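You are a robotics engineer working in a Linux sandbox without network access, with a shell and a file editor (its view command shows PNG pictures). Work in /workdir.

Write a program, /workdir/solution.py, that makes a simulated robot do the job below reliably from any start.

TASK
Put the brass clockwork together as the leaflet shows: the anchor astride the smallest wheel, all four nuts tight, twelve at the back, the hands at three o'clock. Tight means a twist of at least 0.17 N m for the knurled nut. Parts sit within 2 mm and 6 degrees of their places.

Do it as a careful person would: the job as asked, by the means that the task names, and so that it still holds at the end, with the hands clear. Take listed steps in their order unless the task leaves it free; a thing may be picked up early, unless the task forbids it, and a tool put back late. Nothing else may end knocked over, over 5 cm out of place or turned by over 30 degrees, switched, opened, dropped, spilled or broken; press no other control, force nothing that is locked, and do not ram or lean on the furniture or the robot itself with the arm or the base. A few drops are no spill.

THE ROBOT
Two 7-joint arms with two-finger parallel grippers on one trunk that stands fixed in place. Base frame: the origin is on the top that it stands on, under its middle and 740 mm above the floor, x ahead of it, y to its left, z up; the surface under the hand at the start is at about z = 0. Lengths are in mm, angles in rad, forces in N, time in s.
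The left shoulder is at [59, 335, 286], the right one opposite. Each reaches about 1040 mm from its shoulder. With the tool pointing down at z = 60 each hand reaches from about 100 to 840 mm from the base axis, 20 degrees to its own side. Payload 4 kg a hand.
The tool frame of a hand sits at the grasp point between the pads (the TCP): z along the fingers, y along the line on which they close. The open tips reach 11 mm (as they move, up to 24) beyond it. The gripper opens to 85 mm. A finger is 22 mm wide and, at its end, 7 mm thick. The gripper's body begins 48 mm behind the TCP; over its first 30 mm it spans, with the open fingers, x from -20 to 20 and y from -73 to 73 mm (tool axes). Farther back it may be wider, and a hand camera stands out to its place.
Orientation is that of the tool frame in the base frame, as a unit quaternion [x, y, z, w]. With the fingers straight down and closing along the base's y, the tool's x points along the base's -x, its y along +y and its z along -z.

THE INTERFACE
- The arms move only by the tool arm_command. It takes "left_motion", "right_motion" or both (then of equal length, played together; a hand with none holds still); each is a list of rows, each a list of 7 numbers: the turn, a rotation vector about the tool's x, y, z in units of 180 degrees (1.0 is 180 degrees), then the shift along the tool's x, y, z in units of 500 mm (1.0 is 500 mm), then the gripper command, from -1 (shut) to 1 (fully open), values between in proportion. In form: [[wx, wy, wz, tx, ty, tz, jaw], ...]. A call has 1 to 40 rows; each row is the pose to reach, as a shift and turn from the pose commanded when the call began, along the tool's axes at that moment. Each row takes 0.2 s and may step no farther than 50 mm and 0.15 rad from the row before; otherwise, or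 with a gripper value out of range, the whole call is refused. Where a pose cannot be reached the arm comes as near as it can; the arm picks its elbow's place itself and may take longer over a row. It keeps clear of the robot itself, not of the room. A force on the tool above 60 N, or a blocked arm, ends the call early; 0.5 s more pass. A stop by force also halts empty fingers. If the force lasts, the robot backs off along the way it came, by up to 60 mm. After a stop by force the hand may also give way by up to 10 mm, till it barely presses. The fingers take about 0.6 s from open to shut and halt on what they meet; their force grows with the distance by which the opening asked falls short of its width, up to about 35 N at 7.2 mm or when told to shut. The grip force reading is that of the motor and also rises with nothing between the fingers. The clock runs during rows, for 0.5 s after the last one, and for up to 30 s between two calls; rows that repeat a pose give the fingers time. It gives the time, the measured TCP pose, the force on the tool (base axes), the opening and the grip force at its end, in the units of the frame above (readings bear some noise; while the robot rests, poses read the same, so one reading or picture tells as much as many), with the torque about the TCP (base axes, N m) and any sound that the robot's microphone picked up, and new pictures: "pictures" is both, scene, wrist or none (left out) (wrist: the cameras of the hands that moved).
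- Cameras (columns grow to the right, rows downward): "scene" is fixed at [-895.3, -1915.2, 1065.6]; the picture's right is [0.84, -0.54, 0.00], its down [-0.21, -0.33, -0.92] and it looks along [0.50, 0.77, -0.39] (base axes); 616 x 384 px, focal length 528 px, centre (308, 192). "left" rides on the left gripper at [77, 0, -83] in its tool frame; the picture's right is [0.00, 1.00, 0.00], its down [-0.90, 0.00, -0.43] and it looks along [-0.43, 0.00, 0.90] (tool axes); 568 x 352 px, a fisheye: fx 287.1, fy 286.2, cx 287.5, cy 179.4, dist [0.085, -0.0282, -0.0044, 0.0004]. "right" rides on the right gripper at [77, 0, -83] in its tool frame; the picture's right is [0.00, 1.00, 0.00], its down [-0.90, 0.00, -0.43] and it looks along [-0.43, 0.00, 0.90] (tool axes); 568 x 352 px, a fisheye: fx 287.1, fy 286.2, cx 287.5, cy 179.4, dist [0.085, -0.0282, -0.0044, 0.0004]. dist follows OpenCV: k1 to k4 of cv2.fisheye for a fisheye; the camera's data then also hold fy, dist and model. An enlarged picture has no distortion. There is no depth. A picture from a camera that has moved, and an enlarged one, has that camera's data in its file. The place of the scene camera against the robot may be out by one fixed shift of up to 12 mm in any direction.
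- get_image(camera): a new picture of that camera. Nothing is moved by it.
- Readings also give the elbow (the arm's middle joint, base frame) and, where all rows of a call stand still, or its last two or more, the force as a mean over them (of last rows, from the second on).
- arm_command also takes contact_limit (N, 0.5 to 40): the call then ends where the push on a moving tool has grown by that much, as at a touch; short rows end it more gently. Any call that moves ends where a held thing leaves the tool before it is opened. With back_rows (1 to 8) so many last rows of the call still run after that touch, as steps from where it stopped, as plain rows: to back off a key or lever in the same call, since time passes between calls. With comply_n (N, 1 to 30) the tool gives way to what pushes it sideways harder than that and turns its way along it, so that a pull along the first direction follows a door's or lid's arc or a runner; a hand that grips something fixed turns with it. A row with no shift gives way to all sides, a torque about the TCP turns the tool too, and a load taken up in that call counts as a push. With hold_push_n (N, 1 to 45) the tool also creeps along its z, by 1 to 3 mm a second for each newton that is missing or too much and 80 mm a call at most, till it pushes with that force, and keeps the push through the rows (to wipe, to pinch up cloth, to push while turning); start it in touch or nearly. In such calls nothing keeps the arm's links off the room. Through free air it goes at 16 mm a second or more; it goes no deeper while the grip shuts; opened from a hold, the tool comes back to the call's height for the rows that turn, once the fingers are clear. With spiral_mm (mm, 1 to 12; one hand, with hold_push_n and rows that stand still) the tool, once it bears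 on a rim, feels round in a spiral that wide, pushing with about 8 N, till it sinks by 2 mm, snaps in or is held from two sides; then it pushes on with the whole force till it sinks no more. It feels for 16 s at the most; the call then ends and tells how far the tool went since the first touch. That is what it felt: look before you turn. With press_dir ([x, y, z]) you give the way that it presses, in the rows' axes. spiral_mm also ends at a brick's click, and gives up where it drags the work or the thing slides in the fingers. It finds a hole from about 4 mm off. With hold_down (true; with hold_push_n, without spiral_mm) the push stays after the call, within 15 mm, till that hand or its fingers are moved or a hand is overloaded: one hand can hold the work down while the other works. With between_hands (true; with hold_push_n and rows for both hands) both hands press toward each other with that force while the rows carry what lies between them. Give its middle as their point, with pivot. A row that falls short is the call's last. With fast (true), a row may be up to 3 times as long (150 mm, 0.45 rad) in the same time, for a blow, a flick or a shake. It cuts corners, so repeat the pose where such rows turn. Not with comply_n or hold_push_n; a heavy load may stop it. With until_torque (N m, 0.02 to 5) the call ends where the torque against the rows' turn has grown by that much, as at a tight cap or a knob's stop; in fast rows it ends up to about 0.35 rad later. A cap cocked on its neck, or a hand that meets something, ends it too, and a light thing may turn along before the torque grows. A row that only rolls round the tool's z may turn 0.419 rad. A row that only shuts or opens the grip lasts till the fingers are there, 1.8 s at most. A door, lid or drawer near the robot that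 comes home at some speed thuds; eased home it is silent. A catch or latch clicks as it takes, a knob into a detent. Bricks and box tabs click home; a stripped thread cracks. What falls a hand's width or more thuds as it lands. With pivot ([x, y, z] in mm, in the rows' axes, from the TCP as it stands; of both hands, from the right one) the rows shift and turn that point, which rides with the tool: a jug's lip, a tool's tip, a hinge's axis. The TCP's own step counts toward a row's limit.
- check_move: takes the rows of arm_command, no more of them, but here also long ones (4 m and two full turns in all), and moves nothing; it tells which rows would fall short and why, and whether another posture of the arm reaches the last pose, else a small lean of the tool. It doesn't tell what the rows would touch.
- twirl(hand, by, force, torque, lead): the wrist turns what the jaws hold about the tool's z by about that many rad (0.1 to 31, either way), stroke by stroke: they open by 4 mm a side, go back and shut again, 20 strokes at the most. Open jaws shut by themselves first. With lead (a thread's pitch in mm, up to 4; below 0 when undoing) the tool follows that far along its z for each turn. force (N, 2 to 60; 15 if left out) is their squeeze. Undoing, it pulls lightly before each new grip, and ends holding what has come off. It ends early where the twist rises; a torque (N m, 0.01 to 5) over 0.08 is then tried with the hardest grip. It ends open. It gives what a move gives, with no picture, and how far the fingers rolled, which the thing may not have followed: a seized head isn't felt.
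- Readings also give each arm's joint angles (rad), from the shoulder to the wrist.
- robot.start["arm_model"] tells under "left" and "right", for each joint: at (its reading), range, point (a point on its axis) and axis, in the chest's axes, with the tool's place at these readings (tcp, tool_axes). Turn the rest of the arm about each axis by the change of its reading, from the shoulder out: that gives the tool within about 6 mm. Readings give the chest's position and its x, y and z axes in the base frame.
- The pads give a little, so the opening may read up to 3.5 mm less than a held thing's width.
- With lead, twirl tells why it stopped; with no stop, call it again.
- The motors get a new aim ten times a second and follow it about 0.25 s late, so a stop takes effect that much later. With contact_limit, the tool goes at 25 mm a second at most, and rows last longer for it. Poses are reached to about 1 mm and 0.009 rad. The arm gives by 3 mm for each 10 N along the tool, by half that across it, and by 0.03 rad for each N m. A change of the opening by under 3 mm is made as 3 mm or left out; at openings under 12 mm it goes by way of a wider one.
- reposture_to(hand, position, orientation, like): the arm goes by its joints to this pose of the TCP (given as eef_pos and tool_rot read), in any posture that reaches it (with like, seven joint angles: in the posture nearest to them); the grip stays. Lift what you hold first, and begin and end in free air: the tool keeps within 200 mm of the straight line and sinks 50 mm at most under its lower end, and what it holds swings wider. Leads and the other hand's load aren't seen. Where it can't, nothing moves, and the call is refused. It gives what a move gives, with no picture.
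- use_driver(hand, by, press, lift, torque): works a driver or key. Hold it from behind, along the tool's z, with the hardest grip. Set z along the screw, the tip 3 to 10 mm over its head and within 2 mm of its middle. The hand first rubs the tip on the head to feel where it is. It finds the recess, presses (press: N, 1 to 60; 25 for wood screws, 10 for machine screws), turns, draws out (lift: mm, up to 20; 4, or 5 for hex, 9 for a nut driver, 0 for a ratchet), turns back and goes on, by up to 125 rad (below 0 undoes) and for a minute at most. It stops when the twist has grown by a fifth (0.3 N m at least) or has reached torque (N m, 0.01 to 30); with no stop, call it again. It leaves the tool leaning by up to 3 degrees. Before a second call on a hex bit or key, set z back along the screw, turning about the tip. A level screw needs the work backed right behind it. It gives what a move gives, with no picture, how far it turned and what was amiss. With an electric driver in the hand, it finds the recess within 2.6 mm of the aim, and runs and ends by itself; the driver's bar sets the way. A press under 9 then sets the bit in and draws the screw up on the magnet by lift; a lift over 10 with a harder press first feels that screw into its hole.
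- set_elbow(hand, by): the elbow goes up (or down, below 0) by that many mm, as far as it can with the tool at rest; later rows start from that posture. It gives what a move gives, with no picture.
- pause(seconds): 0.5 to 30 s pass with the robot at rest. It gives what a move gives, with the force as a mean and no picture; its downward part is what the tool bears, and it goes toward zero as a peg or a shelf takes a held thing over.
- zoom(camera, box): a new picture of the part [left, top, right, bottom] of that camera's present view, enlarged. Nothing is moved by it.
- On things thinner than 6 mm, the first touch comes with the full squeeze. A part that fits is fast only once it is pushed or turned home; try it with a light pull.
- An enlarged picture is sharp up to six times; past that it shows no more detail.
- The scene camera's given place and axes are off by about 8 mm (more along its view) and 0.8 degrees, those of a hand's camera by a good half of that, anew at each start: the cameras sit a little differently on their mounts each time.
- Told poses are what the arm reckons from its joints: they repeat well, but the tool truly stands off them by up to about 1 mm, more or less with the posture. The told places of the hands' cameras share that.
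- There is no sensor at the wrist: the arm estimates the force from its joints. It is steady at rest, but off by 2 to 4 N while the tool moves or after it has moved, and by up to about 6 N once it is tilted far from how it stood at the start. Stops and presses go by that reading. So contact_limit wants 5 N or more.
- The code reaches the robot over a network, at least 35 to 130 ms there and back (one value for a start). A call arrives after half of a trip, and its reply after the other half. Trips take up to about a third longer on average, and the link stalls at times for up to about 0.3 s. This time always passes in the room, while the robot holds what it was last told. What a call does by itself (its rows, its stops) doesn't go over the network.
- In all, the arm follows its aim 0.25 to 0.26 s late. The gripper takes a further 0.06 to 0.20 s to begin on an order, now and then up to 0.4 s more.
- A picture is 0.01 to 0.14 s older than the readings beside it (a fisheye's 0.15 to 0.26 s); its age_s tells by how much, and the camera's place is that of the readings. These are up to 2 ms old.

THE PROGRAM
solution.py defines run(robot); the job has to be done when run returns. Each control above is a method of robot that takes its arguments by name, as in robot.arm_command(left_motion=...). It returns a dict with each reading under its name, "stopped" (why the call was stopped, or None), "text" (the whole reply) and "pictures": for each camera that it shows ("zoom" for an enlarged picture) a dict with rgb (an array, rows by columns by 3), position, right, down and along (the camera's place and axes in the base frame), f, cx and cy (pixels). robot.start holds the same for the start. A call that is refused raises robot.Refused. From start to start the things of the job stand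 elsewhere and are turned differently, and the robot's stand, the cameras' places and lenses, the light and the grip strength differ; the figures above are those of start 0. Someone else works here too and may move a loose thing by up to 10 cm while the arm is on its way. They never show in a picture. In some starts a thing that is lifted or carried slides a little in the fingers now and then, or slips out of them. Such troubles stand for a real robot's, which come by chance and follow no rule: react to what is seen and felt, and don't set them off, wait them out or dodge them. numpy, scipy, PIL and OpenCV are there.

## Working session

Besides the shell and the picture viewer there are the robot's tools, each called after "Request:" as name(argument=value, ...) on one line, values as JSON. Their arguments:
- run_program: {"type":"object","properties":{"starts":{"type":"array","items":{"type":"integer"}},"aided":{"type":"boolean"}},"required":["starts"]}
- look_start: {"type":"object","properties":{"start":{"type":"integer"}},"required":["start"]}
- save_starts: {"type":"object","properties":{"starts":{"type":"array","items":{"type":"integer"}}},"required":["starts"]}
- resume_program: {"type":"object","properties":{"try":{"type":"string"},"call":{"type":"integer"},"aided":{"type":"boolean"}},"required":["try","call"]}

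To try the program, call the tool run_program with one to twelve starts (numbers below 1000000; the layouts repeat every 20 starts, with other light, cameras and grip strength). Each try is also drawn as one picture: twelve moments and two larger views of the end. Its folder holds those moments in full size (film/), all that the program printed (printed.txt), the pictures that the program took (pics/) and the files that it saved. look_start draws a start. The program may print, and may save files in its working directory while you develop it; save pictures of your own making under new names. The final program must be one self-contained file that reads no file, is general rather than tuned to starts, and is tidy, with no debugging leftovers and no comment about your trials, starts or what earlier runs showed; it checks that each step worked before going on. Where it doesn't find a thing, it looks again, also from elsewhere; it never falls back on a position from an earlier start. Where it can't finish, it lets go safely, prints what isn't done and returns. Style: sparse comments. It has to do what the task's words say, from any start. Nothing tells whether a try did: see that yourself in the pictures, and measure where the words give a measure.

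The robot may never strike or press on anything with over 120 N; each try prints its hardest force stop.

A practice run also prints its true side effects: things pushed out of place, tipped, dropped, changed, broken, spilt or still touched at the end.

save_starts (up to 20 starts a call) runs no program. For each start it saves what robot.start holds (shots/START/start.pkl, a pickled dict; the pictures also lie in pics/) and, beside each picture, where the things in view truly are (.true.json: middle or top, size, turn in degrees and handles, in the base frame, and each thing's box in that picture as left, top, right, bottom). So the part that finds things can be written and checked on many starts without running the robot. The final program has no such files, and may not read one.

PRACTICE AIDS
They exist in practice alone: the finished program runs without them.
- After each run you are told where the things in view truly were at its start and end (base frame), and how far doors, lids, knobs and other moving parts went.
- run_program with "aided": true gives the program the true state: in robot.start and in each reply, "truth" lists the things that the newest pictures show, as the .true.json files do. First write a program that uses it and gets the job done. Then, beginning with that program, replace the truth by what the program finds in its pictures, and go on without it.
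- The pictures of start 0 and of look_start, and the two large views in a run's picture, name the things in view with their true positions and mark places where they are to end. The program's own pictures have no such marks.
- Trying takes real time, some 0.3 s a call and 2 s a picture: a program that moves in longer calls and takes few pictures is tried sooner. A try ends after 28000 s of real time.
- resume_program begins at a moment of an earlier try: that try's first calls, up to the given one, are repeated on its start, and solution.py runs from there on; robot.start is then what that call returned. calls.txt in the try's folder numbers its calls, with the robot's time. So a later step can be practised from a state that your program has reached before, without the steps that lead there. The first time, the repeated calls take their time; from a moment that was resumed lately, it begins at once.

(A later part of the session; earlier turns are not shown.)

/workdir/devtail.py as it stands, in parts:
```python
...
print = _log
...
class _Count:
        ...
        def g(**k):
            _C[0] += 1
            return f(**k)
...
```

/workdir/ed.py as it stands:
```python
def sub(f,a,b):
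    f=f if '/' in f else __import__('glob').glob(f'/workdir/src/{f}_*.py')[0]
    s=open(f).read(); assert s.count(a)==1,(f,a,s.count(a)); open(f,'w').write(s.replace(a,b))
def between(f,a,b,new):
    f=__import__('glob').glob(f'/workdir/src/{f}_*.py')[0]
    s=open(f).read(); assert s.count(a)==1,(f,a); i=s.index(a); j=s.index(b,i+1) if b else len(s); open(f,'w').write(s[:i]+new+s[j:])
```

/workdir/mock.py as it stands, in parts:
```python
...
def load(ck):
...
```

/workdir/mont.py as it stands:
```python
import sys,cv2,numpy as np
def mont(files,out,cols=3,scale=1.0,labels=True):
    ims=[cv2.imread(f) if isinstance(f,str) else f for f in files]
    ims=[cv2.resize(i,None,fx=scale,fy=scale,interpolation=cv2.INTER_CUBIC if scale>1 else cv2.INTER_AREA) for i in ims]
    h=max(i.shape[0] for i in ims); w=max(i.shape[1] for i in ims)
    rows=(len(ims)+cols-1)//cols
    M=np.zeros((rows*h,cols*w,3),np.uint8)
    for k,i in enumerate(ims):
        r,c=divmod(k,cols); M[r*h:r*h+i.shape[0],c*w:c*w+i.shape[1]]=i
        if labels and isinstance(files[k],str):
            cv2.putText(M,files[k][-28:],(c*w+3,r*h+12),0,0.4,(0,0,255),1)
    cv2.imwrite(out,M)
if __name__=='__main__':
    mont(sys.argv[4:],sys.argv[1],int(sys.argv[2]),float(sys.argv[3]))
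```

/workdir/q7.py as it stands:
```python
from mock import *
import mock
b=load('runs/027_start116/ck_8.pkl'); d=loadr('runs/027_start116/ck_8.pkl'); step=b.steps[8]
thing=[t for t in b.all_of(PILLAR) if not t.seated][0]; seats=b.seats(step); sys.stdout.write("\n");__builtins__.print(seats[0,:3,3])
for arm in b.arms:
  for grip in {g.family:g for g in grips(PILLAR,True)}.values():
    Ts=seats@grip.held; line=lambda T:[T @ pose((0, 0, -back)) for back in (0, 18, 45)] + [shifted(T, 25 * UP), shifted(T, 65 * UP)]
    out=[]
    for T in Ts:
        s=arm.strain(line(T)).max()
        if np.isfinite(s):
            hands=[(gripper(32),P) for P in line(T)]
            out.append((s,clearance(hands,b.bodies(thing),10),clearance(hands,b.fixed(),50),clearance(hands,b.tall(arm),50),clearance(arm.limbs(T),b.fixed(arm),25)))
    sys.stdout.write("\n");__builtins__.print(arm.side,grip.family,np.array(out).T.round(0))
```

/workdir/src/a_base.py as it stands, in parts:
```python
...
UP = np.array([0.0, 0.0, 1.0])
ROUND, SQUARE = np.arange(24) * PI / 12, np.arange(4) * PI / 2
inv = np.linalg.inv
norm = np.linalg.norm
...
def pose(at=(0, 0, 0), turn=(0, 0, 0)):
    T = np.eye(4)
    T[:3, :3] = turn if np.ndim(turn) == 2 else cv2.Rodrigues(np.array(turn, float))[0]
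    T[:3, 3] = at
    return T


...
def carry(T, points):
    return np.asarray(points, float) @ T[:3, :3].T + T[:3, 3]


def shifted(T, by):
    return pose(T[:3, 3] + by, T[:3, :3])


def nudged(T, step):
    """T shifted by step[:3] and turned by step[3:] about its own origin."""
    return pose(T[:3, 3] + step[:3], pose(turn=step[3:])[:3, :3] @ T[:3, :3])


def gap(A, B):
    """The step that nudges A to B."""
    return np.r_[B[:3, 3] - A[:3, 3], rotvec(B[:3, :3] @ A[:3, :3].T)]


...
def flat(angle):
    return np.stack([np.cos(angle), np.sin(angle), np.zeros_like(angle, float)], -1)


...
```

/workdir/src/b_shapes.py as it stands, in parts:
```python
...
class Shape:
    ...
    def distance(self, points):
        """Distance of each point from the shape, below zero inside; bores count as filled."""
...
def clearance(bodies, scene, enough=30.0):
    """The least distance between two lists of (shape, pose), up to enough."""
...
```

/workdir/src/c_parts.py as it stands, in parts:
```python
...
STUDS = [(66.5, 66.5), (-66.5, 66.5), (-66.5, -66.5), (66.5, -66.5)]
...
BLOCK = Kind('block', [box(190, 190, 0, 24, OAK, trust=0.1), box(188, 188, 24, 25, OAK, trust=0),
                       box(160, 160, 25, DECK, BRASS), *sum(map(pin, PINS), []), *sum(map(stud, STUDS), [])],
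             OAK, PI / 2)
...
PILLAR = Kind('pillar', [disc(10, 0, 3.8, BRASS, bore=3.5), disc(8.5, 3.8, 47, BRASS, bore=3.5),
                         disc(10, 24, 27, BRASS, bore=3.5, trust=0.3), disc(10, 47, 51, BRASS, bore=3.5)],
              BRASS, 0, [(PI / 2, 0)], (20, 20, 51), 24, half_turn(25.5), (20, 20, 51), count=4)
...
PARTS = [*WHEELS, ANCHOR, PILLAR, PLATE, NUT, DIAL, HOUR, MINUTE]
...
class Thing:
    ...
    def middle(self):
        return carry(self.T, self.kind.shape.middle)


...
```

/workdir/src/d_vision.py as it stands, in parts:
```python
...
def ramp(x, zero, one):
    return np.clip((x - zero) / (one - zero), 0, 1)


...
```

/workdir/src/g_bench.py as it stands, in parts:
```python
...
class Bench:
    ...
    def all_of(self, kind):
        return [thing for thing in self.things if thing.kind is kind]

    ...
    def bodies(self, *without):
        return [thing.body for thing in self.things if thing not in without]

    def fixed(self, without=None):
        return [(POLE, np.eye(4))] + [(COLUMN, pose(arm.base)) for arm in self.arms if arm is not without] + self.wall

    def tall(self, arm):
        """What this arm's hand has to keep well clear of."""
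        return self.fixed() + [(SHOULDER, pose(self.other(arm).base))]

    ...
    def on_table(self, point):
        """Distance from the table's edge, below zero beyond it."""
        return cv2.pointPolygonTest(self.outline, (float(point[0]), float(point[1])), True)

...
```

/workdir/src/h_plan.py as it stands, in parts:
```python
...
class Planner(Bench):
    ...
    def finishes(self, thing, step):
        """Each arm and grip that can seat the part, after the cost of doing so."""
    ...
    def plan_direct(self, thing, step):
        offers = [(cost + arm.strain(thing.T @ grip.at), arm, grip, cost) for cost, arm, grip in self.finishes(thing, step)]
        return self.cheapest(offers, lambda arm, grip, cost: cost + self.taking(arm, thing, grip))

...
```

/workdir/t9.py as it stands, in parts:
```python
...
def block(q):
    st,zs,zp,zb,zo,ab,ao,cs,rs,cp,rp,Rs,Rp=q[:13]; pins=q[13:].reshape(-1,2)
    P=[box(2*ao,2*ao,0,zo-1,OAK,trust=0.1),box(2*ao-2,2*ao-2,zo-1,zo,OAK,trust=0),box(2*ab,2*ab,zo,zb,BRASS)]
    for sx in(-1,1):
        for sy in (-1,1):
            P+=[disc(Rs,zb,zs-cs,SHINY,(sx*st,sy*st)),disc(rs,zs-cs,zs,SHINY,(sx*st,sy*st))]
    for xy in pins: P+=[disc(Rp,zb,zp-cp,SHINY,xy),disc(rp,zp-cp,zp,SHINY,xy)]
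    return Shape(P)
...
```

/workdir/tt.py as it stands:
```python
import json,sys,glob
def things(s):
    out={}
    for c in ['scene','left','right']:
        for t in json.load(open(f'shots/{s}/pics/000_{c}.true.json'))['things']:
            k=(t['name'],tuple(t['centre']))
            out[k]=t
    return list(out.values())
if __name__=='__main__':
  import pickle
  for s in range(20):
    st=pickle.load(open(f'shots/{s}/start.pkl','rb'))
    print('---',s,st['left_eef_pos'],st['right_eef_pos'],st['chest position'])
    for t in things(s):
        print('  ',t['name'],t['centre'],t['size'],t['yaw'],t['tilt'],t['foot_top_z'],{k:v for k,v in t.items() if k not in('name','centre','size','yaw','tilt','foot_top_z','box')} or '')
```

```bash
cd /workdir && cat src/d_vision.py dev.py; ./lg 027_start116 | grep -v '^\s*$' | sed -n '1,30p' | cut -c1-200; ls cks
```

```text
# ---------------------------------------------------------------- pictures

def ramp(x, zero, one):
    return np.clip((x - zero) / (one - zero), 0, 1)


def band(x, a, b, c, d):
    return np.minimum(ramp(x, a, b), ramp(x, d, c))


def cast(scene, eye, rays):
    """Range, paint and surface number of the first hit among (shape, pose) pairs."""
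    depth = np.full(len(rays), np.inf)
    paint = np.full(len(rays), TABLE)
    surface = np.full(len(rays), -1)
    for n, (shape, T) in enumerate(scene):
        to = carry(T, shape.middle) - eye
        near = np.flatnonzero(to @ to - (rays @ to) ** 2 < (shape.radius + 3) ** 2)
        if len(near):
            t, k, lid = shape.cast(carry(inv(T), eye), rays[near] @ T[:3, :3])
            first = t < depth[near]
            i, k = near[first], k[first]
            skyward = lid[first] != (shape.radius < 50 and abs(T[2, 2]) < 0.5)
            depth[i], paint[i] = t[first], np.where((shape.paint[k] == SHINY) & skyward, WHITE, shape.paint[k])
            surface[i] = 1000 * n + 2 * k + lid[first]
    return depth, paint, surface


class View:
    """An undistorted picture with its camera's pose, and what hides part of it."""

    def __init__(self, picture, camera, gains=(1, 1, 1), hiding=()):
        self.camera, self.eye, self.hiding = camera, camera[:3, 3], list(hiding)
        self.f, self.centre = picture['f'], np.array([picture['cx'], picture['cy']]) - 0.5
        rgb = np.minimum(picture['rgb'] / np.float32(255) * np.float32(gains), np.float32(min(*gains, 1)))
        self.rgb = cv2.GaussianBlur(rgb, (0, 0), 0.7)
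        self.size = np.array(rgb.shape[1::-1])
        self.lab = cv2.cvtColor(self.rgb, cv2.COLOR_RGB2Lab) * np.float32([1, 1.6, 1.2])
        self._paints = None

    @property
    def paints(self):
        """For each paint, how well each pixel matches it, from 0 to 1."""
        if self._paints is None:
            hue, sat, val = cv2.split(cv2.cvtColor(self.rgb, cv2.COLOR_RGB2HSV))
            lit = ramp(val, 0.10, 0.20)
            glare = band(hue, 40, 46, 66, 80) * band(sat, 0.12, 0.22, 0.45, 0.58) * ramp(val, 0.4, 0.6)
            around = cv2.morphologyEx(val, cv2.MORPH_CLOSE, np.ones((int(24 * self.f / max(100, self.eye[2])),) * 2))
            black = np.maximum(ramp(val / np.clip(around, 0.01, 0.55), 0.62, 0.45), ramp(val, 0.14, 0.08))
            maps = {
                TABLE: band(hue, 85, 110, 180, 195) * ramp(sat, 0.10, 0.20) * (1 - black),
                BRASS: np.minimum(1, glare + band(hue, 36, 42, 62, 80) * ramp(sat, 0.40, 0.55) * lit),
                OAK: band(hue, 12, 20, 36, 42) * ramp(sat, 0.45, 0.58) * lit,
                PINE: np.maximum(glare, band(hue, 15, 24, 44, 54) * band(sat, 0.14, 0.24, 0.45, 0.58) * ramp(val, 0.25, 0.4)),
                WHITE: ramp(sat, 0.24, 0.14) * ramp(val, 0.28, 0.42),
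                DARK: np.maximum(black, band(hue, 195, 210, 270, 300) * ramp(val, 0.32, 0.22)),
                BLUE: band(hue, 190, 203, 240, 255) * ramp(sat, 0.22, 0.36) * ramp(val, 0.12, 0.22),
                RED: ramp(np.abs(wrap(hue, 360)), 20, 12) * ramp(sat, 0.35, 0.5) * lit,
                SHINY: np.full(hue.shape, 0.5)}
            self._paints = np.dstack([maps[k] for k in range(len(maps))]).astype(np.float32)
        return self._paints

    @property
    def downward(self):
        """The pixels that look steeply down."""
        return self.rays(np.dstack(np.meshgrid(*map(np.arange, self.size))))[..., 2] < -0.5

    def project(self, points):
        p = (points - self.eye) @ self.camera[:3, :3]
        return self.centre + self.f * p[..., :2] / np.maximum(p[..., 2:], 1e-3)

    def rays(self, uv):
        xy = (uv - self.centre) / self.f
        return unit(np.concatenate([xy, np.ones(xy.shape[:-1] + (1,))], -1)) @ self.camera[:3, :3].T

    def onto(self, uv, height):
        rays = self.rays(uv)
        return self.eye + rays * (height - self.eye[2]) / np.minimum(rays[..., 2:], -1e-3)

    def shows(self, uv, margin=2):
        return ((uv > margin) & (uv < self.size - 1 - margin)).all(-1)

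    def sample(self, image, uv):
        uv = uv.astype(np.float32)
        return cv2.remap(image, uv[..., 0], uv[..., 1], cv2.INTER_LINEAR, borderMode=cv2.BORDER_REPLICATE)

    def presence(self, shape, T, others):
        """How much of the shape's paint shows where it should; None where too little of it is in sight."""
        middle = carry(T, shape.middle)
        across = np.dstack([*np.mgrid[-12:13, -12:13], np.zeros((25, 25))]).reshape(-1, 3) * shape.radius / 12
        points = middle + across @ self.camera[:3, :3].T
        uv = self.project(points)
        paint = cast([(shape, T)], self.eye, unit(points - self.eye))[1]
        due = (paint != TABLE) & (paint != SHINY)
        seen = due & self.shows(uv) & (cast([(shape, T), *others, *self.hiding], self.eye, unit(points - self.eye))[2] < 1000)
        if seen.sum() < 0.7 * max(1, due.sum()):
            return None
        u, v = np.rint(uv[seen]).astype(int).T
        return self.paints[v, u, paint[seen]].mean()

    def edge_points(self, shape, T, others, spacing):
        """The shape's visible edge points with their normals in the picture and the paints on both sides."""
        scale = norm(carry(T, shape.middle) - self.eye) / self.f
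        local, tangent, trust = shape.edges(carry(inv(T), self.eye), spacing * scale)
        P = carry(T, local)
        uv = self.project(P)
        along = self.project(P + 0.1 * tangent @ T[:3, :3].T) - uv
        keep = self.shows(uv, 6) & (norm(along, axis=1) > 0.02 / scale)
        local, P, uv, trust, along = local[keep], P[keep], uv[keep], trust[keep], unit(along[keep])
        normal = along[:, ::-1] * (1, -1)
        scene = [(shape, T), *others, *self.hiding]
        (d0, p0, s0), (d1, p1, s1) = (cast(scene, self.eye, self.rays(uv + k * normal)) for k in (-0.8, 0.8))
        reach = norm(P - self.eye, axis=1)
        slack = 1.0 + 4 * scale
        keep = (cast(scene, self.eye, unit(P - self.eye))[0] > reach - slack) & (s0 != s1)
        keep &= np.minimum(d0, d1) > reach - 2 * slack
        with np.errstate(invalid='ignore'):
            level = (s0 % 2 == 1) & (s1 % 2 == 1) & (np.abs(d0 - d1) < slack)
        keep &= ((s0 // 1000 == 0) | (s1 // 1000 == 0)) & ~(level & (p0 == p1))
        trust = trust * np.where(p0 == p1, 0.3, 1.0)
        return local[keep], normal[keep], trust[keep], p0[keep], p1[keep]

    def find_edges(self, uv, normal, paint0, paint1, reach):
        """Offset of the best edge along each normal, in pixels, and its strength from 0 to 1."""
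        s = np.arange(-reach - 1.5, reach + 1.6, 0.5)
        grid = uv[:, None] + s[:, None] * normal[:, None]
        side = normal[:, None, ::-1] * (1, -1)
        colour = sum(self.sample(self.lab, grid + k * side) for k in (-1.2, 0, 1.2)) / 3
        slope = norm(colour[:, 4:] - colour[:, :-4], axis=2)
        s = s[2:-2]
        score = np.sqrt(slope) * np.exp(-0.5 * (s / (0.8 * reach)) ** 2)
        if reach > 2.5:
            rows = np.arange(len(uv))[:, None]
            for paint, k in ((paint0, -2.0), (paint1, 2.0)):
                at = np.rint(np.clip(grid[:, 2:-2] + k * normal[:, None], 0, self.size - 1)).astype(int)
                score = score * (0.3 + self.paints[at[..., 1], at[..., 0], paint[rows]])
        peak = (slope[:, 1:-1] >= slope[:, :-2]) & (slope[:, 1:-1] > slope[:, 2:])
        i = (score[:, 1:-1] * peak).argmax(1)
        rows = np.arange(len(uv))
        a, b, c = (slope[rows, i + k] for k in range(3))
        offset = s[i + 1] + 0.25 * np.clip((a - c) / np.minimum(a - 2 * b + c, -1e-6), -1, 1)
        return offset, ramp(b, 2.5, 14) * peak[rows, i]


class Fit:
    """A fitted pose, the share of its edges that were found, and its information matrix."""

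    def __init__(self, T, share=0.0, info=None):
        self.T, self.share, self.info = T, share, info


def fit(views, shape, T, spread, others=(), reaches=(8, 5, 3, 2, 2), spacing=6.0):
    """Refines a pose by the edges in the views; spread is the start's uncertainty, as a step."""
    start, prior = T, np.diag(1 / np.square(spread))
    share, info = 0.0, np.zeros((6, 6))
    for reach in reaches:
        found = []
        for view in views:
            local, normal, trust, p0, p1 = view.edge_points(shape, T, others, spacing)
            if len(local):
                uv = view.project(carry(T, local))
                offset, strength = view.find_edges(uv, normal, p0, p1, reach)
                found.append((view, local, normal, uv + offset[:, None] * normal, trust, strength))
        if not found:
            break
        trust, strength = (np.concatenate([f[k] for f in found]) for k in (4, 5))
        for width in np.geomspace(1.3 * reach, max(1.2, 0.5 * reach), 4):
            error, slope = [], []
            for view, local, normal, target, _, _ in found:
                P = carry(T, local)
                uv = view.project(P)
                error.append(((target - uv) * normal).sum(1))
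                depth = (P - view.eye) @ view.camera[:3, 2]
                pull = np.c_[view.f * normal, -((uv - view.centre) * normal).sum(1)] / depth[:, None]
                pull = pull @ view.camera[:3, :3].T
                slope.append(np.c_[pull, np.cross(P - T[:3, 3], pull)])
            error, slope = np.concatenate(error), np.vstack(slope)
            weight = trust * strength * np.maximum(0, 1 - (error / width) ** 2) ** 2 / (0.75 * reach) ** 2
            info = slope.T @ (slope * weight[:, None])
            T = nudged(T, np.linalg.solve(info + prior, slope.T @ (weight * error) + prior @ gap(T, start)))
        share = (trust * (strength > 0.15) * (np.abs(error) < 1.2)).sum() / trust.sum()
    return Fit(T, share, info)


def fit_about(hop, views, shape, T, *settings):
    """A fit from T, or from starts hop mm round it if that one is poor."""
    best = fit(views, shape, T, *settings)
    for angle in np.arange(6) * PI / 3:
        if best.share > 0.62:
            break
        found = fit(views, shape, shifted(T, hop * flat(angle)), *settings)
        best = found if found.share > best.share + 0.04 else best
    return best


def flipped(kind, T, eye, ground):
    """The pose in which a part would look much the same from the eye if it rested the other way up."""
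    T = T @ kind.flip
    sight = T[:3, 3] - eye
    return shifted(T, sight * (ground - lowest([(kind.shape, T)])) / min(sight[2], -50))


def solve_mount(sightings):
    """A camera's offset from its told pose, the block's pose and the worst misfit.

    Each sighting is the told pose, the block's pose in the camera's frame, and its information matrix.
    """
    told, seen, _ = sightings[-1]
    level = yawed(heading((told @ seen)[:3, 0]), (told @ seen)[:3, 3] * (1, 1, 0))
    noise = np.diag(np.square([0.3, 0.3, 0.3, 0.0015, 0.0015, 0.0015]))
    weights = [np.linalg.cholesky(inv(inv(info + 1e-6 * np.eye(6)) + noise)).T for _, _, info in sightings]

    def misfit(x):
        mount, block = pose(x[:3], x[3:6]), nudged(level, x[6:])
        errors = [weight @ gap(block, told @ mount @ seen) for (told, seen, _), weight in zip(sightings, weights)]
        return np.concatenate([x / (5, 5, 7, 0.015, 0.015, 0.015, 30, 30, 0.4, 0.001, 0.001, 0.1), *errors])

    x = least_squares(misfit, np.zeros(12), loss='soft_l1', f_scale=2, x_scale=[1, 1, 1, 0.003, 0.003, 0.003] * 2).x
    return pose(x[:3], x[3:6]), nudged(level, x[6:]), np.abs(misfit(x)[12:]).max()
import glob,pickle,os,sys,time
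for _f in sorted(glob.glob('/workdir/src/*.py')):
    exec(compile(open(_f).read(),_f,'exec'),globals())
np.set_printoptions(precision=2,suppress=True,linewidth=200)
from mont import mont
import tt
def loadr(f): return pickle.load(open(f,'rb'))
told=told_camera
def pic(f): return list(loadr(f)['pictures'].values())[0]
KINDS_={k.name:k for k in [*PARTS,BLOCK,TRAY,REST]}
class Fake:
    Refused=KeyError
    def __init__(s,n): s.start=loadr(f'/workdir/shots/{n%20}/start.pkl')
def replay(f):
    """bench, arm, view as they were when a picture was taken"""
    d=loadr(f); n=int(os.path.dirname(f).split('start')[-1].split('_')[0])
    b=globals().get('Job',Bench)(Fake(n)); b.arms[0].readings.update(d['readings']); b.outline=d['outline']
    for name,T,seated in d['things']:
        t=Thing(KINDS_[name],T); t.seated=seated; b.things.append(t)
    for t,x in zip(b.things,d.get('scores',())): t.score=x
    if d.get('wall') is not None: b.wall=[(LEAFLET,d['wall']@LEAFLET_LEAN),(WALL,d['wall'])]
    for a,(m,g,w,l,H) in zip(b.arms,d['arms']):
        a.mount,a.gains,a.width,a.load,a.load_in_tool=m,g,w,(None if l is None else b.things[l]),H
    arm=b.arms[d['side']=='right']; p=dict(d['picture']); p['rgb']=cv2.imdecode(p['rgb'],1)
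    v=View(p,told(p)@arm.mount,arm.gains,arm.hand()[:1]); v.picture=p; v.who=d['who']
    return b,arm,v
def bgrv(view,g=0.85): return (view.rgb[:,:,::-1]**g*255).astype(np.uint8)
PAL=np.array([[0,90,0],[0,200,255],[0,70,150],[150,200,230],[255,255,255],[90,0,90],[255,80,0],[0,0,255],[0,0,0]])
def paintim(P): 
    P=P[...,:8]; return (PAL[P.argmax(2)]*P.max(2)[...,None]).astype(np.uint8)
def overlay(view,scene,scale=2,spacing=5,crop=None,others=()):
    im=cv2.resize(bgrv(view),None,fx=scale,fy=scale,interpolation=cv2.INTER_CUBIC)
    for n,(shape,T) in enumerate(scene):
        local,normal,trust,p0,p1=view.edge_points(shape,T,scene[:n]+scene[n+1:]+list(others),spacing)
        if not len(local): continue
        uv=view.project(carry(T,local)); off,st=view.find_edges(uv,normal,p0,p1,2)
        for q,o,s in zip(uv,off,st):
            good=(s>0.15 and abs(o)<1.2)
            cv2.circle(im,tuple(np.rint(((q+0.5)*scale-0.5)*16).astype(int)),12,(255,255,0) if good else (255,0,255),-1,cv2.LINE_AA,4)
    if crop is not None:
        u=(view.project(np.array(crop[0],float))*scale).astype(int); r=crop[1]
        im=cv2.getRectSubPix(im,(2*r,2*r),(float(u[0]),float(u[1])))
    return im
def show(b):
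    for t in b.things:
        print(f'  {t.kind.name:13s}', t.middle.round(1), 'yaw %.0f tilt %.0f' % (np.degrees(heading(t.T[:3, 0])), np.degrees(tilt_of(t.T))), 'score %.2f' % getattr(t, 'score', 0))
  16.6    28 calibrate left share 0.81 [  -0.03   -2.45   -0.91   -2.78   -8.61 1583.69]
  30.7    43 calibrate left share 0.91 [ 0.4   0.15 -1.46  1.   -6.11 -3.62]
  45.4    60 calibrate left share 0.92 [ 1.24  1.15 -0.49 -0.62  1.21 -1.99]
  58.5    76 calibrate left share 0.81 [-0.07  0.62 -0.72  4.39  0.55  2.18]
  74.2    95 calibrate left share 0.91 [-0.3   0.46  0.06  1.46  1.86 -0.94]
  88.4   112 calibrate left share 0.78 [ 0.22  0.13 -0.08 -0.3   1.07 -0.79]
  88.4   112 left [ 2.61  3.83 -1.36 10.02 -2.17 -2.66] 1.3689569866736275
  95.5   123 calibrate right share 0.88 [-5.23  4.13 -7.27  1.55  4.65  1.47]
 106.7   136 calibrate right share 0.90 [-0.75 -3.7  -2.31  0.45  0.48 -2.05]
 112.7   144 calibrate right share 0.86 [ 0.76  0.25 -0.26  0.3  -1.35 -0.91]
 116.1   150 calibrate right share 0.91 [-0.02  0.61  0.58  3.7   0.63 -1.06]
 123.0   158 calibrate right share 0.91 [-0.68  0.37 -0.32  1.4   2.89  1.19]
 126.6   164 calibrate right share 0.89 [0.04 0.39 0.28 3.09 1.63 0.88]
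 126.6   164 right [-2.85  2.21 -9.51 -2.58 -3.46 -0.92] 1.7788305753118094
 235.4   390   block         [ 233.7 -300.1   45.5] yaw 172 tilt 0 score 1.00
 235.4   390   rest          [ 414.1 -524.8    4.5] yaw -0 tilt 0 score 1.00
 235.4   390   nut           [ 277.3 -456.5    6. ] yaw -0 tilt 0 score 0.86
 235.4   390   pillar        [ 237.8 -528.    25.5] yaw -0 tilt 0 score 0.86
 235.4   390   nut           [ 133.5 -579.8    5.9] yaw 0 tilt 0 score 0.84
 235.4   390   pillar        [  57.9 -614.3   25.5] yaw -0 tilt 0 score 0.83
 235.4   390   nut           [ 298.7 -518.9    6. ] yaw 0 tilt 0 score 0.83
 235.4   390   pillar        [  87.2 -503.    25.5] yaw 0 tilt 0 score 0.80
 235.4   390   pillar        [ 322.4 -657.4   25.5] yaw -2 tilt 0 score 0.77
 235.4   390   tray          [297.7 -14.9  13.9] yaw 4 tilt 0 score 1.00
 235.4   390   escape wheel  [ 103.3 -106.    24.6] yaw -0 tilt 0 score 0.82
 235.4   390   anchor        [207.8  67.1  33. ] yaw -55 tilt 0 score 0.74
 235.4   390   great wheel   [342.6 -67.8  32.5] yaw 34 tilt 0 score 0.74
 235.4   390   front plate   [ 459.5 -555.8   26.9] yaw 10 tilt 3 score 0.84
 235.4   390   dial          [ 461.4 -277.6    6.5] yaw 78 tilt 0 score 0.75
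 235.4   390   nut           [ 399.7 -422.9    6. ] yaw 0 tilt 0 score 0.88
start60
start61
start62
start63
start64
start65
start66
start67
start68
start69
start70
start71
start73
start74
start75
start76
start78
start79
start87
start91
start92
```

```bash
cd /workdir && ./lg 027_start116 | grep -n -i 'turn\|checkpoint\|plan pillar\|Setback\|block' | cut -c1-170 | head -60; python q7.py; python -c "
import tt
for l in range(20):
    t=[t for t in tt.things(l) if 'block' in t['name'] or 'base' in t['name']]
    print(l,[(x['name'],x['centre'].round(0),x['yaw']) for x in t])
"
```

```text
15: 235.4   390   block         [ 233.7 -300.1   45.5] yaw 172 tilt 0 score 1.00
35: 235.4   390 == checkpoint S after call 73
36: 248.1   403 block: share 0.92 moved [-0.04  1.47 -0.26  1.1   2.55  0.17]
37: 248.1   415 turn: left pins 4 lift 8 [15.   25.98] [15.   25.98  0.    0.    0.    1.72]
38: 269.6   436 block: share 0.89 moved [ 0.46 -0.2   1.12 -0.81  2.13  0.08]
41: 290.5   463 block: share 0.93 moved [ 0.4   0.17 -0.18  0.01  2.09 10.17]
42: 290.5   465 == checkpoint 0 after call 94
49: 310.7   498 block: share 0.91 moved [ 0.71 -0.55  0.86  0.01  0.    0.95]
54: 324.4   520 == checkpoint 1 after call 115
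62: 343.8   550 block: share 0.86 moved [-0.26  0.34  0.23  0.    0.   -1.45]
67: 358.9   576 == checkpoint 2 after call 137
75: 392.2   626 block: share 0.86 moved [-0.56 -0.76 -0.18  0.    0.   -0.89]
80: 402.9   649 == checkpoint 3 after call 163
87: 425.8   691 block: share 0.84 moved [-0.14  0.04 -0.19  0.    0.    0.74]
92: 440.3   719 == checkpoint 4 after call 185
99: 459.2   756 block: share 0.77 moved [-0.21 -0.4   0.34  0.   -0.   -1.32]
104: 469.9   781 == checkpoint 5 after call 204
105: 469.9   781 plan pillar: direct 0.3 relay inf
111: 489.5   814 block: share 0.72 moved [ 0.17  0.26  0.16 -0.    0.    3.81]
116: 500.6   837 == checkpoint 6 after call 224
117: 500.6   838 plan pillar: direct 1.5 relay inf
123: 525.9   878 block: share 0.76 moved [-0.55 -1.16 -0.47 -0.    0.   -2.75]
128: 541.2   907 == checkpoint 7 after call 249
129: 541.2   908 plan pillar: direct 2.7 relay inf
135: 565.1   944 block: share 0.82 moved [ 1.1  -0.35 -0.14 -0.    0.   -3.38]
140: 580.4   979 == checkpoint 8 after call 273
141: 580.4   982 plan pillar: direct inf relay 8.9
148: 611.8  1022 plan pillar: direct inf relay 8.6
155: 635.0  1058 plan pillar: direct inf relay 8.5
162: 658.1  1093 plan pillar: direct inf relay 8.5
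169: 681.0  1130 plan pillar: direct inf relay 8.5
176: 704.2  1161 Setback: the pillar does not come to hand
177: 704.2  1163 plan pillar: direct inf relay 8.9
184: 729.2  1195 plan pillar: direct inf relay 8.8
191: 752.1  1224 plan pillar: direct inf relay 8.7
198: 775.5  1254 plan pillar: direct inf relay 8.6
205: 798.8  1283 plan pillar: direct inf relay 8.8
210: 812.6  1297 Setback: the pillar left the fingers
212: 818.1  1308 plan pillar: direct inf relay 14.7
220: 858.5  1357 plan pillar: direct inf relay 9.4
228: 884.6  1389 plan pillar: direct inf relay 9.4
236: 911.6  1422 plan pillar: direct inf relay 9.4
244: 941.2  1459 plan pillar: direct inf relay 9.5
251: 965.9  1489 Setback: the pillar does not come to hand
253: 967.9  1493 plan pillar: direct inf relay 9.9
261: 994.3  1529 plan pillar: direct inf relay 9.7
269:1024.6  1560 plan pillar: direct inf relay 10.0
277:1054.7  1590 plan pillar: direct inf relay 9.2
285:1081.3  1613 plan pillar: direct inf relay 9.5
290:1096.5  1625 Setback: the pillar left the fingers
292:1101.3  1633 plan pillar: direct inf relay 9.3
300:1128.8  1657 plan pillar: direct inf relay 9.7
305:1143.0  1669 Setback: the pillar left the fingers
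307:1147.2  1675 plan pillar: direct inf relay 9.3
315:1175.2  1702 plan pillar: direct inf relay 9.7
323:1201.7  1727 plan pillar: direct inf relay 9.7
331:1229.4  1750 plan pillar: direct inf relay 9.8
336:1243.4  1760 Setback: the pillar left the fingers
338:1247.5  1766 plan pillar: direct inf relay 14.3
343:1267.4  1780 Setback: the pillar left the fingers

[ 183.86 -343.6    28.04]

left 0 [[  2.   2.   2.   2.   2.   2.   2.   2.   3.   3.   4.   4.   5.   4.   3.   3.   2.   2.   2.   2.]
 [ 10.  10.  10.  10.  10.  10.  10.  10.  10.  10.  10.  10.  10.  10.  10.  10.  10.  10.  10.  10.]
 [  0.   1.   0.   9.  24.  24.  24.  24.  24.  24.  11.   1. -19. -20. -27. -26. -22. -20.  -6.   1.]
 [-12. -12. -12.  -5.  10.  10.  10.  10.  10.  10.  -3. -12. -19. -20. -27. -26. -22. -20.  -6.  -3.]
 [ 25.  25.  25.  25.  25.  25.  25.  25.  25.  25.  25.  25.  25.  25.  25.  25.  25.  25.  25.  25.]]

left 1 [[  2.   2.   3.   3.   4.   4.   3.   3.   2.   2.   2.]
 [ 10.  10.  10.  10.  10.  10.  10.  10.  10.  10.  10.]
 [ 46.  44.  36.  19.   6. -27. -40. -43. -43. -38. -30.]
 [ 32.  30.  22.   5.  -3. -27. -40. -43. -43. -38. -30.]
 [ 25.  25.  25.  25.  25.   2.  -2.  -3.  -1.   3.   6.]]

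left 2 [[  1.   1.   1.   1.   1.   1.   2.   2.   3.   3.   3.   2.   2.   2.   1.]
 [ 10.  10.  10.  10.  10.  10.  10.  10.  10.  10.  10.  10.  10.  10.  10.]
 [  1.   1.  -6.  -3.  -3. -12. -16. -14. -12.  -6. -12. -12.  -2.  -1.   6.]
 [-11. -13.  -6.  -3.  -3. -12. -16. -14. -12.  -6. -12. -12.  -2.  -1.  -4.]
 [ 25.  25.  19.   9.   2.  -2.  -3.  -1.   3.   6.  25.  25.  25.  25.  25.]]

left 3 [[  2.   2.   2.   3.   4.   3.   2.   2.   2.   2.]
 [ 10.  10.  10.  10.  10.  10.  10.  10.  10.  10.]
 [ 50.  44.  30.  14.   4. -27. -53. -54. -53. -51.]
 [ 46.  34.  16.   0.  -3. -27. -53. -54. -53. -51.]
 [ 25.  25.  25.  25.  25. -12. -22. -28. -18. -18.]]

left 4 [[  1.   1.   1.   1.   1.   1.   2.   2.   3.   2.   2.   1.   1.]
 [ 10.  10.  10.  10.  10.  10.  10.  10.  10.  10.  10.  10.  10.]
 [  4.   1.  -7. -15. -22. -37. -42. -43. -45.   4.  11.  14.  14.]
 [ -3. -13.  -7. -15. -22. -37. -42. -43. -45.  -7.  -3.   0.  -0.]
 [ 25.  25.  15.   2. -12. -22. -28. -18. -18.  25.  25.  25.  25.]]

right 0 []

right 1 []

right 2 []

right 3 []

right 4 []Traceback (most recent call last):
  File "<string>", line 5, in <module>
    print(l,[(x['name'],x['centre'].round(0),x['yaw']) for x in t])
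                        ^^^^^^^^^^^^^^^^^
AttributeError: 'list' object has no attribute 'round'. Did you mean: 'count'?
```

```bash
cd /workdir && cat > q8.py <<'E'
from mock import *
import builtins
P=builtins.print
b=load('runs/027_start116/ck_8.pkl'); step=b.steps[8]
for thing in [t for t in b.all_of(PILLAR) if not t.seated]:
    f=b.finishes(thing,step); P(thing.middle,len(f),{(a.side,g.family,round(c,1)) for c,a,g in f})
    P(b.plan_direct(thing,step)[0])
P([(t.kind.name,t.middle.round(),t.seated) for t in b.things])
for l in range(20):
    t=[t for t in tt.things(l) if t['name'] not in [k.name for k in PARTS]]
    P(l,[(x['name'],np.round(x['centre']),round(x['yaw'])) for x in t][:1])
E
python q8.py; ./lg 027_start116 | sed -n 140,150p | cut -c1-200
```

```text
[  57.9  -614.26   25.51] 48 {('left', 3, np.float64(3.7)), ('left', 1, np.float64(3.4))}
inf
[('block', array([ 250., -277.,   46.]), False), ('rest', array([ 414., -525.,    5.]), False), ('nut', array([ 278., -456.,    6.]), False), ('pillar', array([ 317., -343.,   54.]), True), ('nut', array([ 135., -582.,    6.]), False), ('pillar', array([  58., -614.,   26.]), False), ('nut', array([ 299., -519.,    6.]), False), ('pillar', array([ 317., -209.,   54.]), True), ('pillar', array([ 182., -210.,   54.]), True), ('tray', array([299., -17.,  14.]), False), ('great wheel', array([ 215., -249.,   53.]), True), ('front plate', array([ 459., -556.,   27.]), False), ('dial', array([ 462., -277.,    6.]), False), ('nut', array([ 400., -423.,    6.]), False), ('minute hand', array([467., -80.,   5.]), False), ('hour hand', array([ 486., -139.,    5.]), False), ('centre wheel', array([ 249., -276.,   53.]), True), ('third wheel', array([ 270., -310.,   53.]), True), ('escape wheel', array([ 293., -286.,   53.]),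 True), ('anchor', array([ 298., -258.,   53.]), True)]
0 [('movement block', array([331.,  -4.,  46.]), -91)]
1 [('movement block', array([279., -25.,  46.]), -92)]
2 [('movement block', array([324., -85.,  46.]), 87)]
3 [('movement block', array([320.,   0.,  46.]), -90)]
4 [('movement block', array([320.,   0.,  46.]), -90)]
5 [('movement block', array([306.,  14.,  46.]), -90)]
6 [('movement block', array([538., 178.,  46.]), -3)]
7 [('movement block', array([165.,  87.,  46.]), -178)]
8 [('movement block', array([264.,  16.,  46.]), 94)]
9 [('movement block', array([561.,  17.,  46.]), -179)]
10 [('movement block', array([299.,  12.,  46.]), -82)]
11 [('movement block', array([261.,  -4.,  46.]), 175)]
12 [('movement block', array([540., 179.,  46.]), 117)]
13 [('movement block', array([311.,  82.,  46.]), -91)]
14 [('movement block', array([290.,  -1.,  46.]), 173)]
15 [('movement block', array([280., -76.,  46.]), -90)]
16 [('movement block', array([ 235., -300.,   46.]), 172)]
17 [('movement block', array([550.,  30.,  46.]), 180)]
18 [('movement block', array([540.,  34.,  46.]), 177)]
19 [('movement block', array([327.,  90.,  46.]), -93)]
 580.4   979 == checkpoint 8 after call 273
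 580.4   982 plan pillar: direct inf relay 8.9
 592.6   996 pillar: share 0.79 presence 0.81 tilt 0.000 moved [-0.11 -0.03  1.19 -0.12 -0.01 -0.  ]
 594.7   999 pillar: share 0.75 presence 0.74 tilt 0.000 moved [0.14 0.14 0.22 0.   0.01 0.  ]
 594.7   999 grip: right last False lean 0.00 tool 0.00
 600.9  1005 gripped 19.4 25.7 [0.2, 2.1, 0.8] [ 0.03  0.23 -0.7  -0.   -0.   -0.  ]
 604.6  1013 pillar in hand: share 0.73 0.73 moved [ 0.45  0.48 -0.24  0.01  0.02 -0.  ]
 608.7  1018 lowered True [-0.6  -1.13  1.76 -0.   -0.   -0.  ] [-1.1, 1.7, 1.4]
 611.8  1022 plan pillar: direct inf relay 8.6
 615.6  1029 pillar: share 0.80 presence 0.84 tilt 0.000 moved [ 0.03  0.15 -0.54  2.76  0.02  0.  ]
 617.8  1032 pillar: share 0.73 presence 0.79 tilt 0.000 moved [-0.1  -0.11  1.    0.01 -0.    0.  ]
```

```bash
cd /workdir && grep -h twirl runs/027_start106/log.txt | cut -c1-420 | head -8; grep -n -i twirl runs/027_start106/calls.txt | head -5; grep -h -A3 'turn:' runs/027_start1{02,07,08,14}/log.txt | grep turn: | cut -c1-150; ls runs/027_start106/film | head -20
```

```text
 724.8  1323 twirl 16.005 None [ 0.95  0.46 -0.21  0.01  0.    2.84] [-0.091, 0.813, -0.974, 1.707, 0.759, 1.051, 2.587] ['fingers rolled: 16.005', 'strokes: 6']
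 797.2  1526 twirl 16.005 None [ 1.05  0.36 -1.06 -0.01 -0.   -0.3 ] [-0.127, 0.85, -1.044, 1.721, 0.826, 1.066, 2.833] ['fingers rolled: 16.005', 'strokes: 6']
 837.4  1600 twirl 6.021 the twist at the wrist rose to the torque asked for [1.25 0.36 0.39 0.   0.01 1.02] [-0.005, 0.744, -0.796, 1.712, 0.623, 0.962, 1.983] ['fingers rolled: 6.021', 'strokes: 4', 'stopped: the twist at the wrist rose to the torque asked for']
 936.6  1750 twirl 15.708 None [ 0.22  0.82 -0.29  0.01  0.02  3.14] [0.009, 0.962, -0.81, 1.234, 0.672, 1.213, 2.873] ['fingers rolled: 15.708', 'strokes: 6']
1007.8  1864 twirl 15.708 None [ 1.02  0.22 -0.99 -0.   -0.   -0.02] [0.014, 0.965, -0.812, 1.241, 0.689, 1.208, 2.873] ['fingers rolled: 15.708', 'strokes: 6']
1056.0  1960 twirl 6.301 the twist at the wrist rose to the torque asked for [ 0.12 -0.58 -0.29  0.02 -0.01  2.93] [0.328, 0.833, -0.126, 1.239, 0.106, 1.089, 0.318] ['fingers rolled: 6.301', 'strokes: 5', 'stopped: the twist at the wrist rose to the torque asked for']
1154.2  2140 twirl 15.882 None [0.42 0.76 0.32 0.   0.02 2.96] [-0.272, 0.916, -0.853, 1.374, 0.693, 1.162, 2.957] ['fingers rolled: 15.882', 'strokes: 6']
1225.6  2287 twirl 15.708 None [ 0.82  0.66 -1.05 -0.01 -0.01 -0.01] [-0.272, 0.915, -0.853, 1.393, 0.714, 1.14, 2.948] ['fingers rolled: 15.708', 'strokes: 6']
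341:341 724.8 s twirl
343:343 797.2 s twirl
345:345 837.4 s twirl
372:372 936.6 s twirl
374:374 1007.8 s twirl
 166.9   323 turn: right pins 4 lift 8 [-15.   -25.98] [-15.   -25.98   0.    -0.    -0.    -3.08]
 166.1   302 turn: right pins 4 lift 8 [ -7.5  -12.99] [ -7.5  -12.99   0.     0.     0.     0.77]
 196.8   345 turn: left pins 4 lift 66 [15.   25.98] [15.   25.98  0.    0.    0.    0.76]
 169.8   341 turn: right pins 4 lift 8 [-25.98 -15.  ] [0.   0.   0.   0.   0.   3.06]
 194.1   336 turn: right pins 4 lift 8 [-50.   0.] [-40.    0.    0.    0.    0.    1.7]
00_0s.png
01_49s.png
02_100s.png
03_161s.png
04_234s.png
05_337s.png
06_472s.png
07_648s.png
08_1062s.png
09_1291s.png
10_1518s.png
11_1749s.png
```

```bash
cd /workdir && grep -l 'block was not\|block is not' runs/02[3-7]*/log.txt; python - <<'E'
from ed import *
between('h','    def turning_ways(self',None,'''    def spinning_room(self, T):
        """What is left between the tall things and a hand that spins over any stud of a block at T."""
        points = carry(T, [(*at, z) for at in STUDS for z in (190, 240)])
        return min(shape.distance(carry(inv(P), points)).min() for arm in self.arms for shape, P in self.tall(arm)) - SPIN

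    def turning_ways(self, block, turn):
        """Costs, lifts and free ways for the block: out to where there is room, round, and back to near its place."""
        scene, shifts = self.bodies(block) + self.fixed(), [(0, 0), *itertools.product((15, 30, 45, 65, 85, 105), ROUND[::2])]
        for lift, share, (out, angle) in itertools.product((8, 22, 66), (1, 0.5), shifts):
            way = [nudged(block.T, np.r_[s * out * flat(angle), 0, 0, 0]) for s in (0, 0.3, 0.6)]
            way += [nudged(block.T, np.r_[out * flat(angle), 0, 0, s * share * turn]) for s in np.linspace(0, 1, 15)]
            room = clearance([(BLOCK.shape, shifted(T, (lift + z) * UP)) for T in way[1:] for z in (-4, 8)], scene, 12)
            if room < 3 or self.on_table(way[-1][:3, 3]) < 110 or (lift > 8 and out > 75):
                continue
            for stay, side in [(0, 0), *itertools.product((15, 30, 43, 65), ROUND[::2])]:
                end = pose(block.T[:3, 3] + stay * flat(side), way[-1][:3, :3])
                back = [shifted(way[-1], s * gap(way[-1], end)[:3]) for s in (0.3, 0.6, 1)]
                cramped = ramp(self.spinning_room(nudged(end, np.r_[0, 0, 0, 0, 0, (1 - share) * turn])), 15, -15)
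                cost = lift / 6 + (out + norm(gap(way[-1], end)[:3])) / 80 + 6 * (1 - share) + 4 * ramp(room, 12, 3)
                yield cost + 20 * cramped + stay / 40 + 4 * ramp(norm((end[:3, 3] - self.home)[:2]), 45, 50), lift, np.array(way + back)
''')
E
cat w2.py; sed -n 1,40p z10.py
```

```text
runs/023_start71/log.txt
from dev import *
def last(R): return sorted(glob.glob(f'runs/{R}/v*.pkl'))[-1]
def plan_map(b,extra=(),name='v/map.png',s=0.7):
    im=np.full((int(1000*s),int(1500*s),3),255,np.uint8)
    px=lambda p:(int((750-p[1])*s),int((900-p[0])*s))
    if b.outline is not None: cv2.polylines(im,[np.array([px(p) for p in b.outline[:,0]])],True,(0,160,0),1)
    for bodies,col in ((b.bodies(),(0,120,200)),(b.fixed(),(100,100,100)),(extra,(255,0,0))):
        for sh,T in bodies:
            for p in carry(T,sh.skin): cv2.circle(im,px(p),0,col,-1)
    for t in b.things: cv2.putText(im,t.kind.name[:6],px(t.middle),0,0.4,(0,0,0),1)
    cv2.imwrite(name,im); return im
if __name__=='__main__':
    ims=[]
    for s in (42,46,47,49,51,52,54,55,56):
        b,arm,v=replay(last(f'020_start{s}'))
        im=plan_map(b,[x for a in b.arms for x in a.hand()],s=0.42); cv2.putText(im,str(s),(5,20),0,0.7,(0,0,255),2); ims.append(im)
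    mont(ims,'v/a.png',3)
from mock import *
from w2 import plan_map
class Stop(BaseException): pass
tr=Bench.travel
def travel(self,arm,goal,yielding=True):
    try: return tr(self,arm,goal,yielding)
    except Setback as e:
        if not yielding: raise
        print(LOG[-4:]); print(arm.side,'from',arm.polar(arm.tool),'to',arm.polar(goal),'room',self.room(arm,arm.tool),self.room(arm,goal),'other',self.other(arm).polar(self.other(arm).tool))
        print('joints',arm.posture(arm.tool),arm.posture(goal),'strain',arm.strain(arm.tool),arm.strain(goal))
        c=collections.Counter()
        for legs in arm.routes(goal,self.random):
            line=[arm.tool]+[T for _,leg in legs for T in leg]
            floor = min(70, lowest(arm.hand(line[0])), lowest(arm.hand(line[-1]))) - 3
            c['low' if not all(lowest(arm.hand(T)) > floor for T in line[1:]) else 'room %d'%(min(self.room(arm,T) for T in line)//10*10) if not self.passable(arm,line) else 'elbow %d'%(self.elbow_room(arm,line)//10*10)]+=1
        print(c)
        plan_map(self,arm.hand()+arm.hand(goal)+self.other(arm).hand()+self.other(arm).limbs(),'v/a.png')
        pickle.dump((self,arm,goal),open('/tmp/stuck.pkl','wb')) if 0 else 0
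        raise Stop
Bench.travel=travel
try: play(sys.argv[1],float(os.environ.get('RATE',0)),int(os.environ.get('SEED',0)))
except Stop: pass
```

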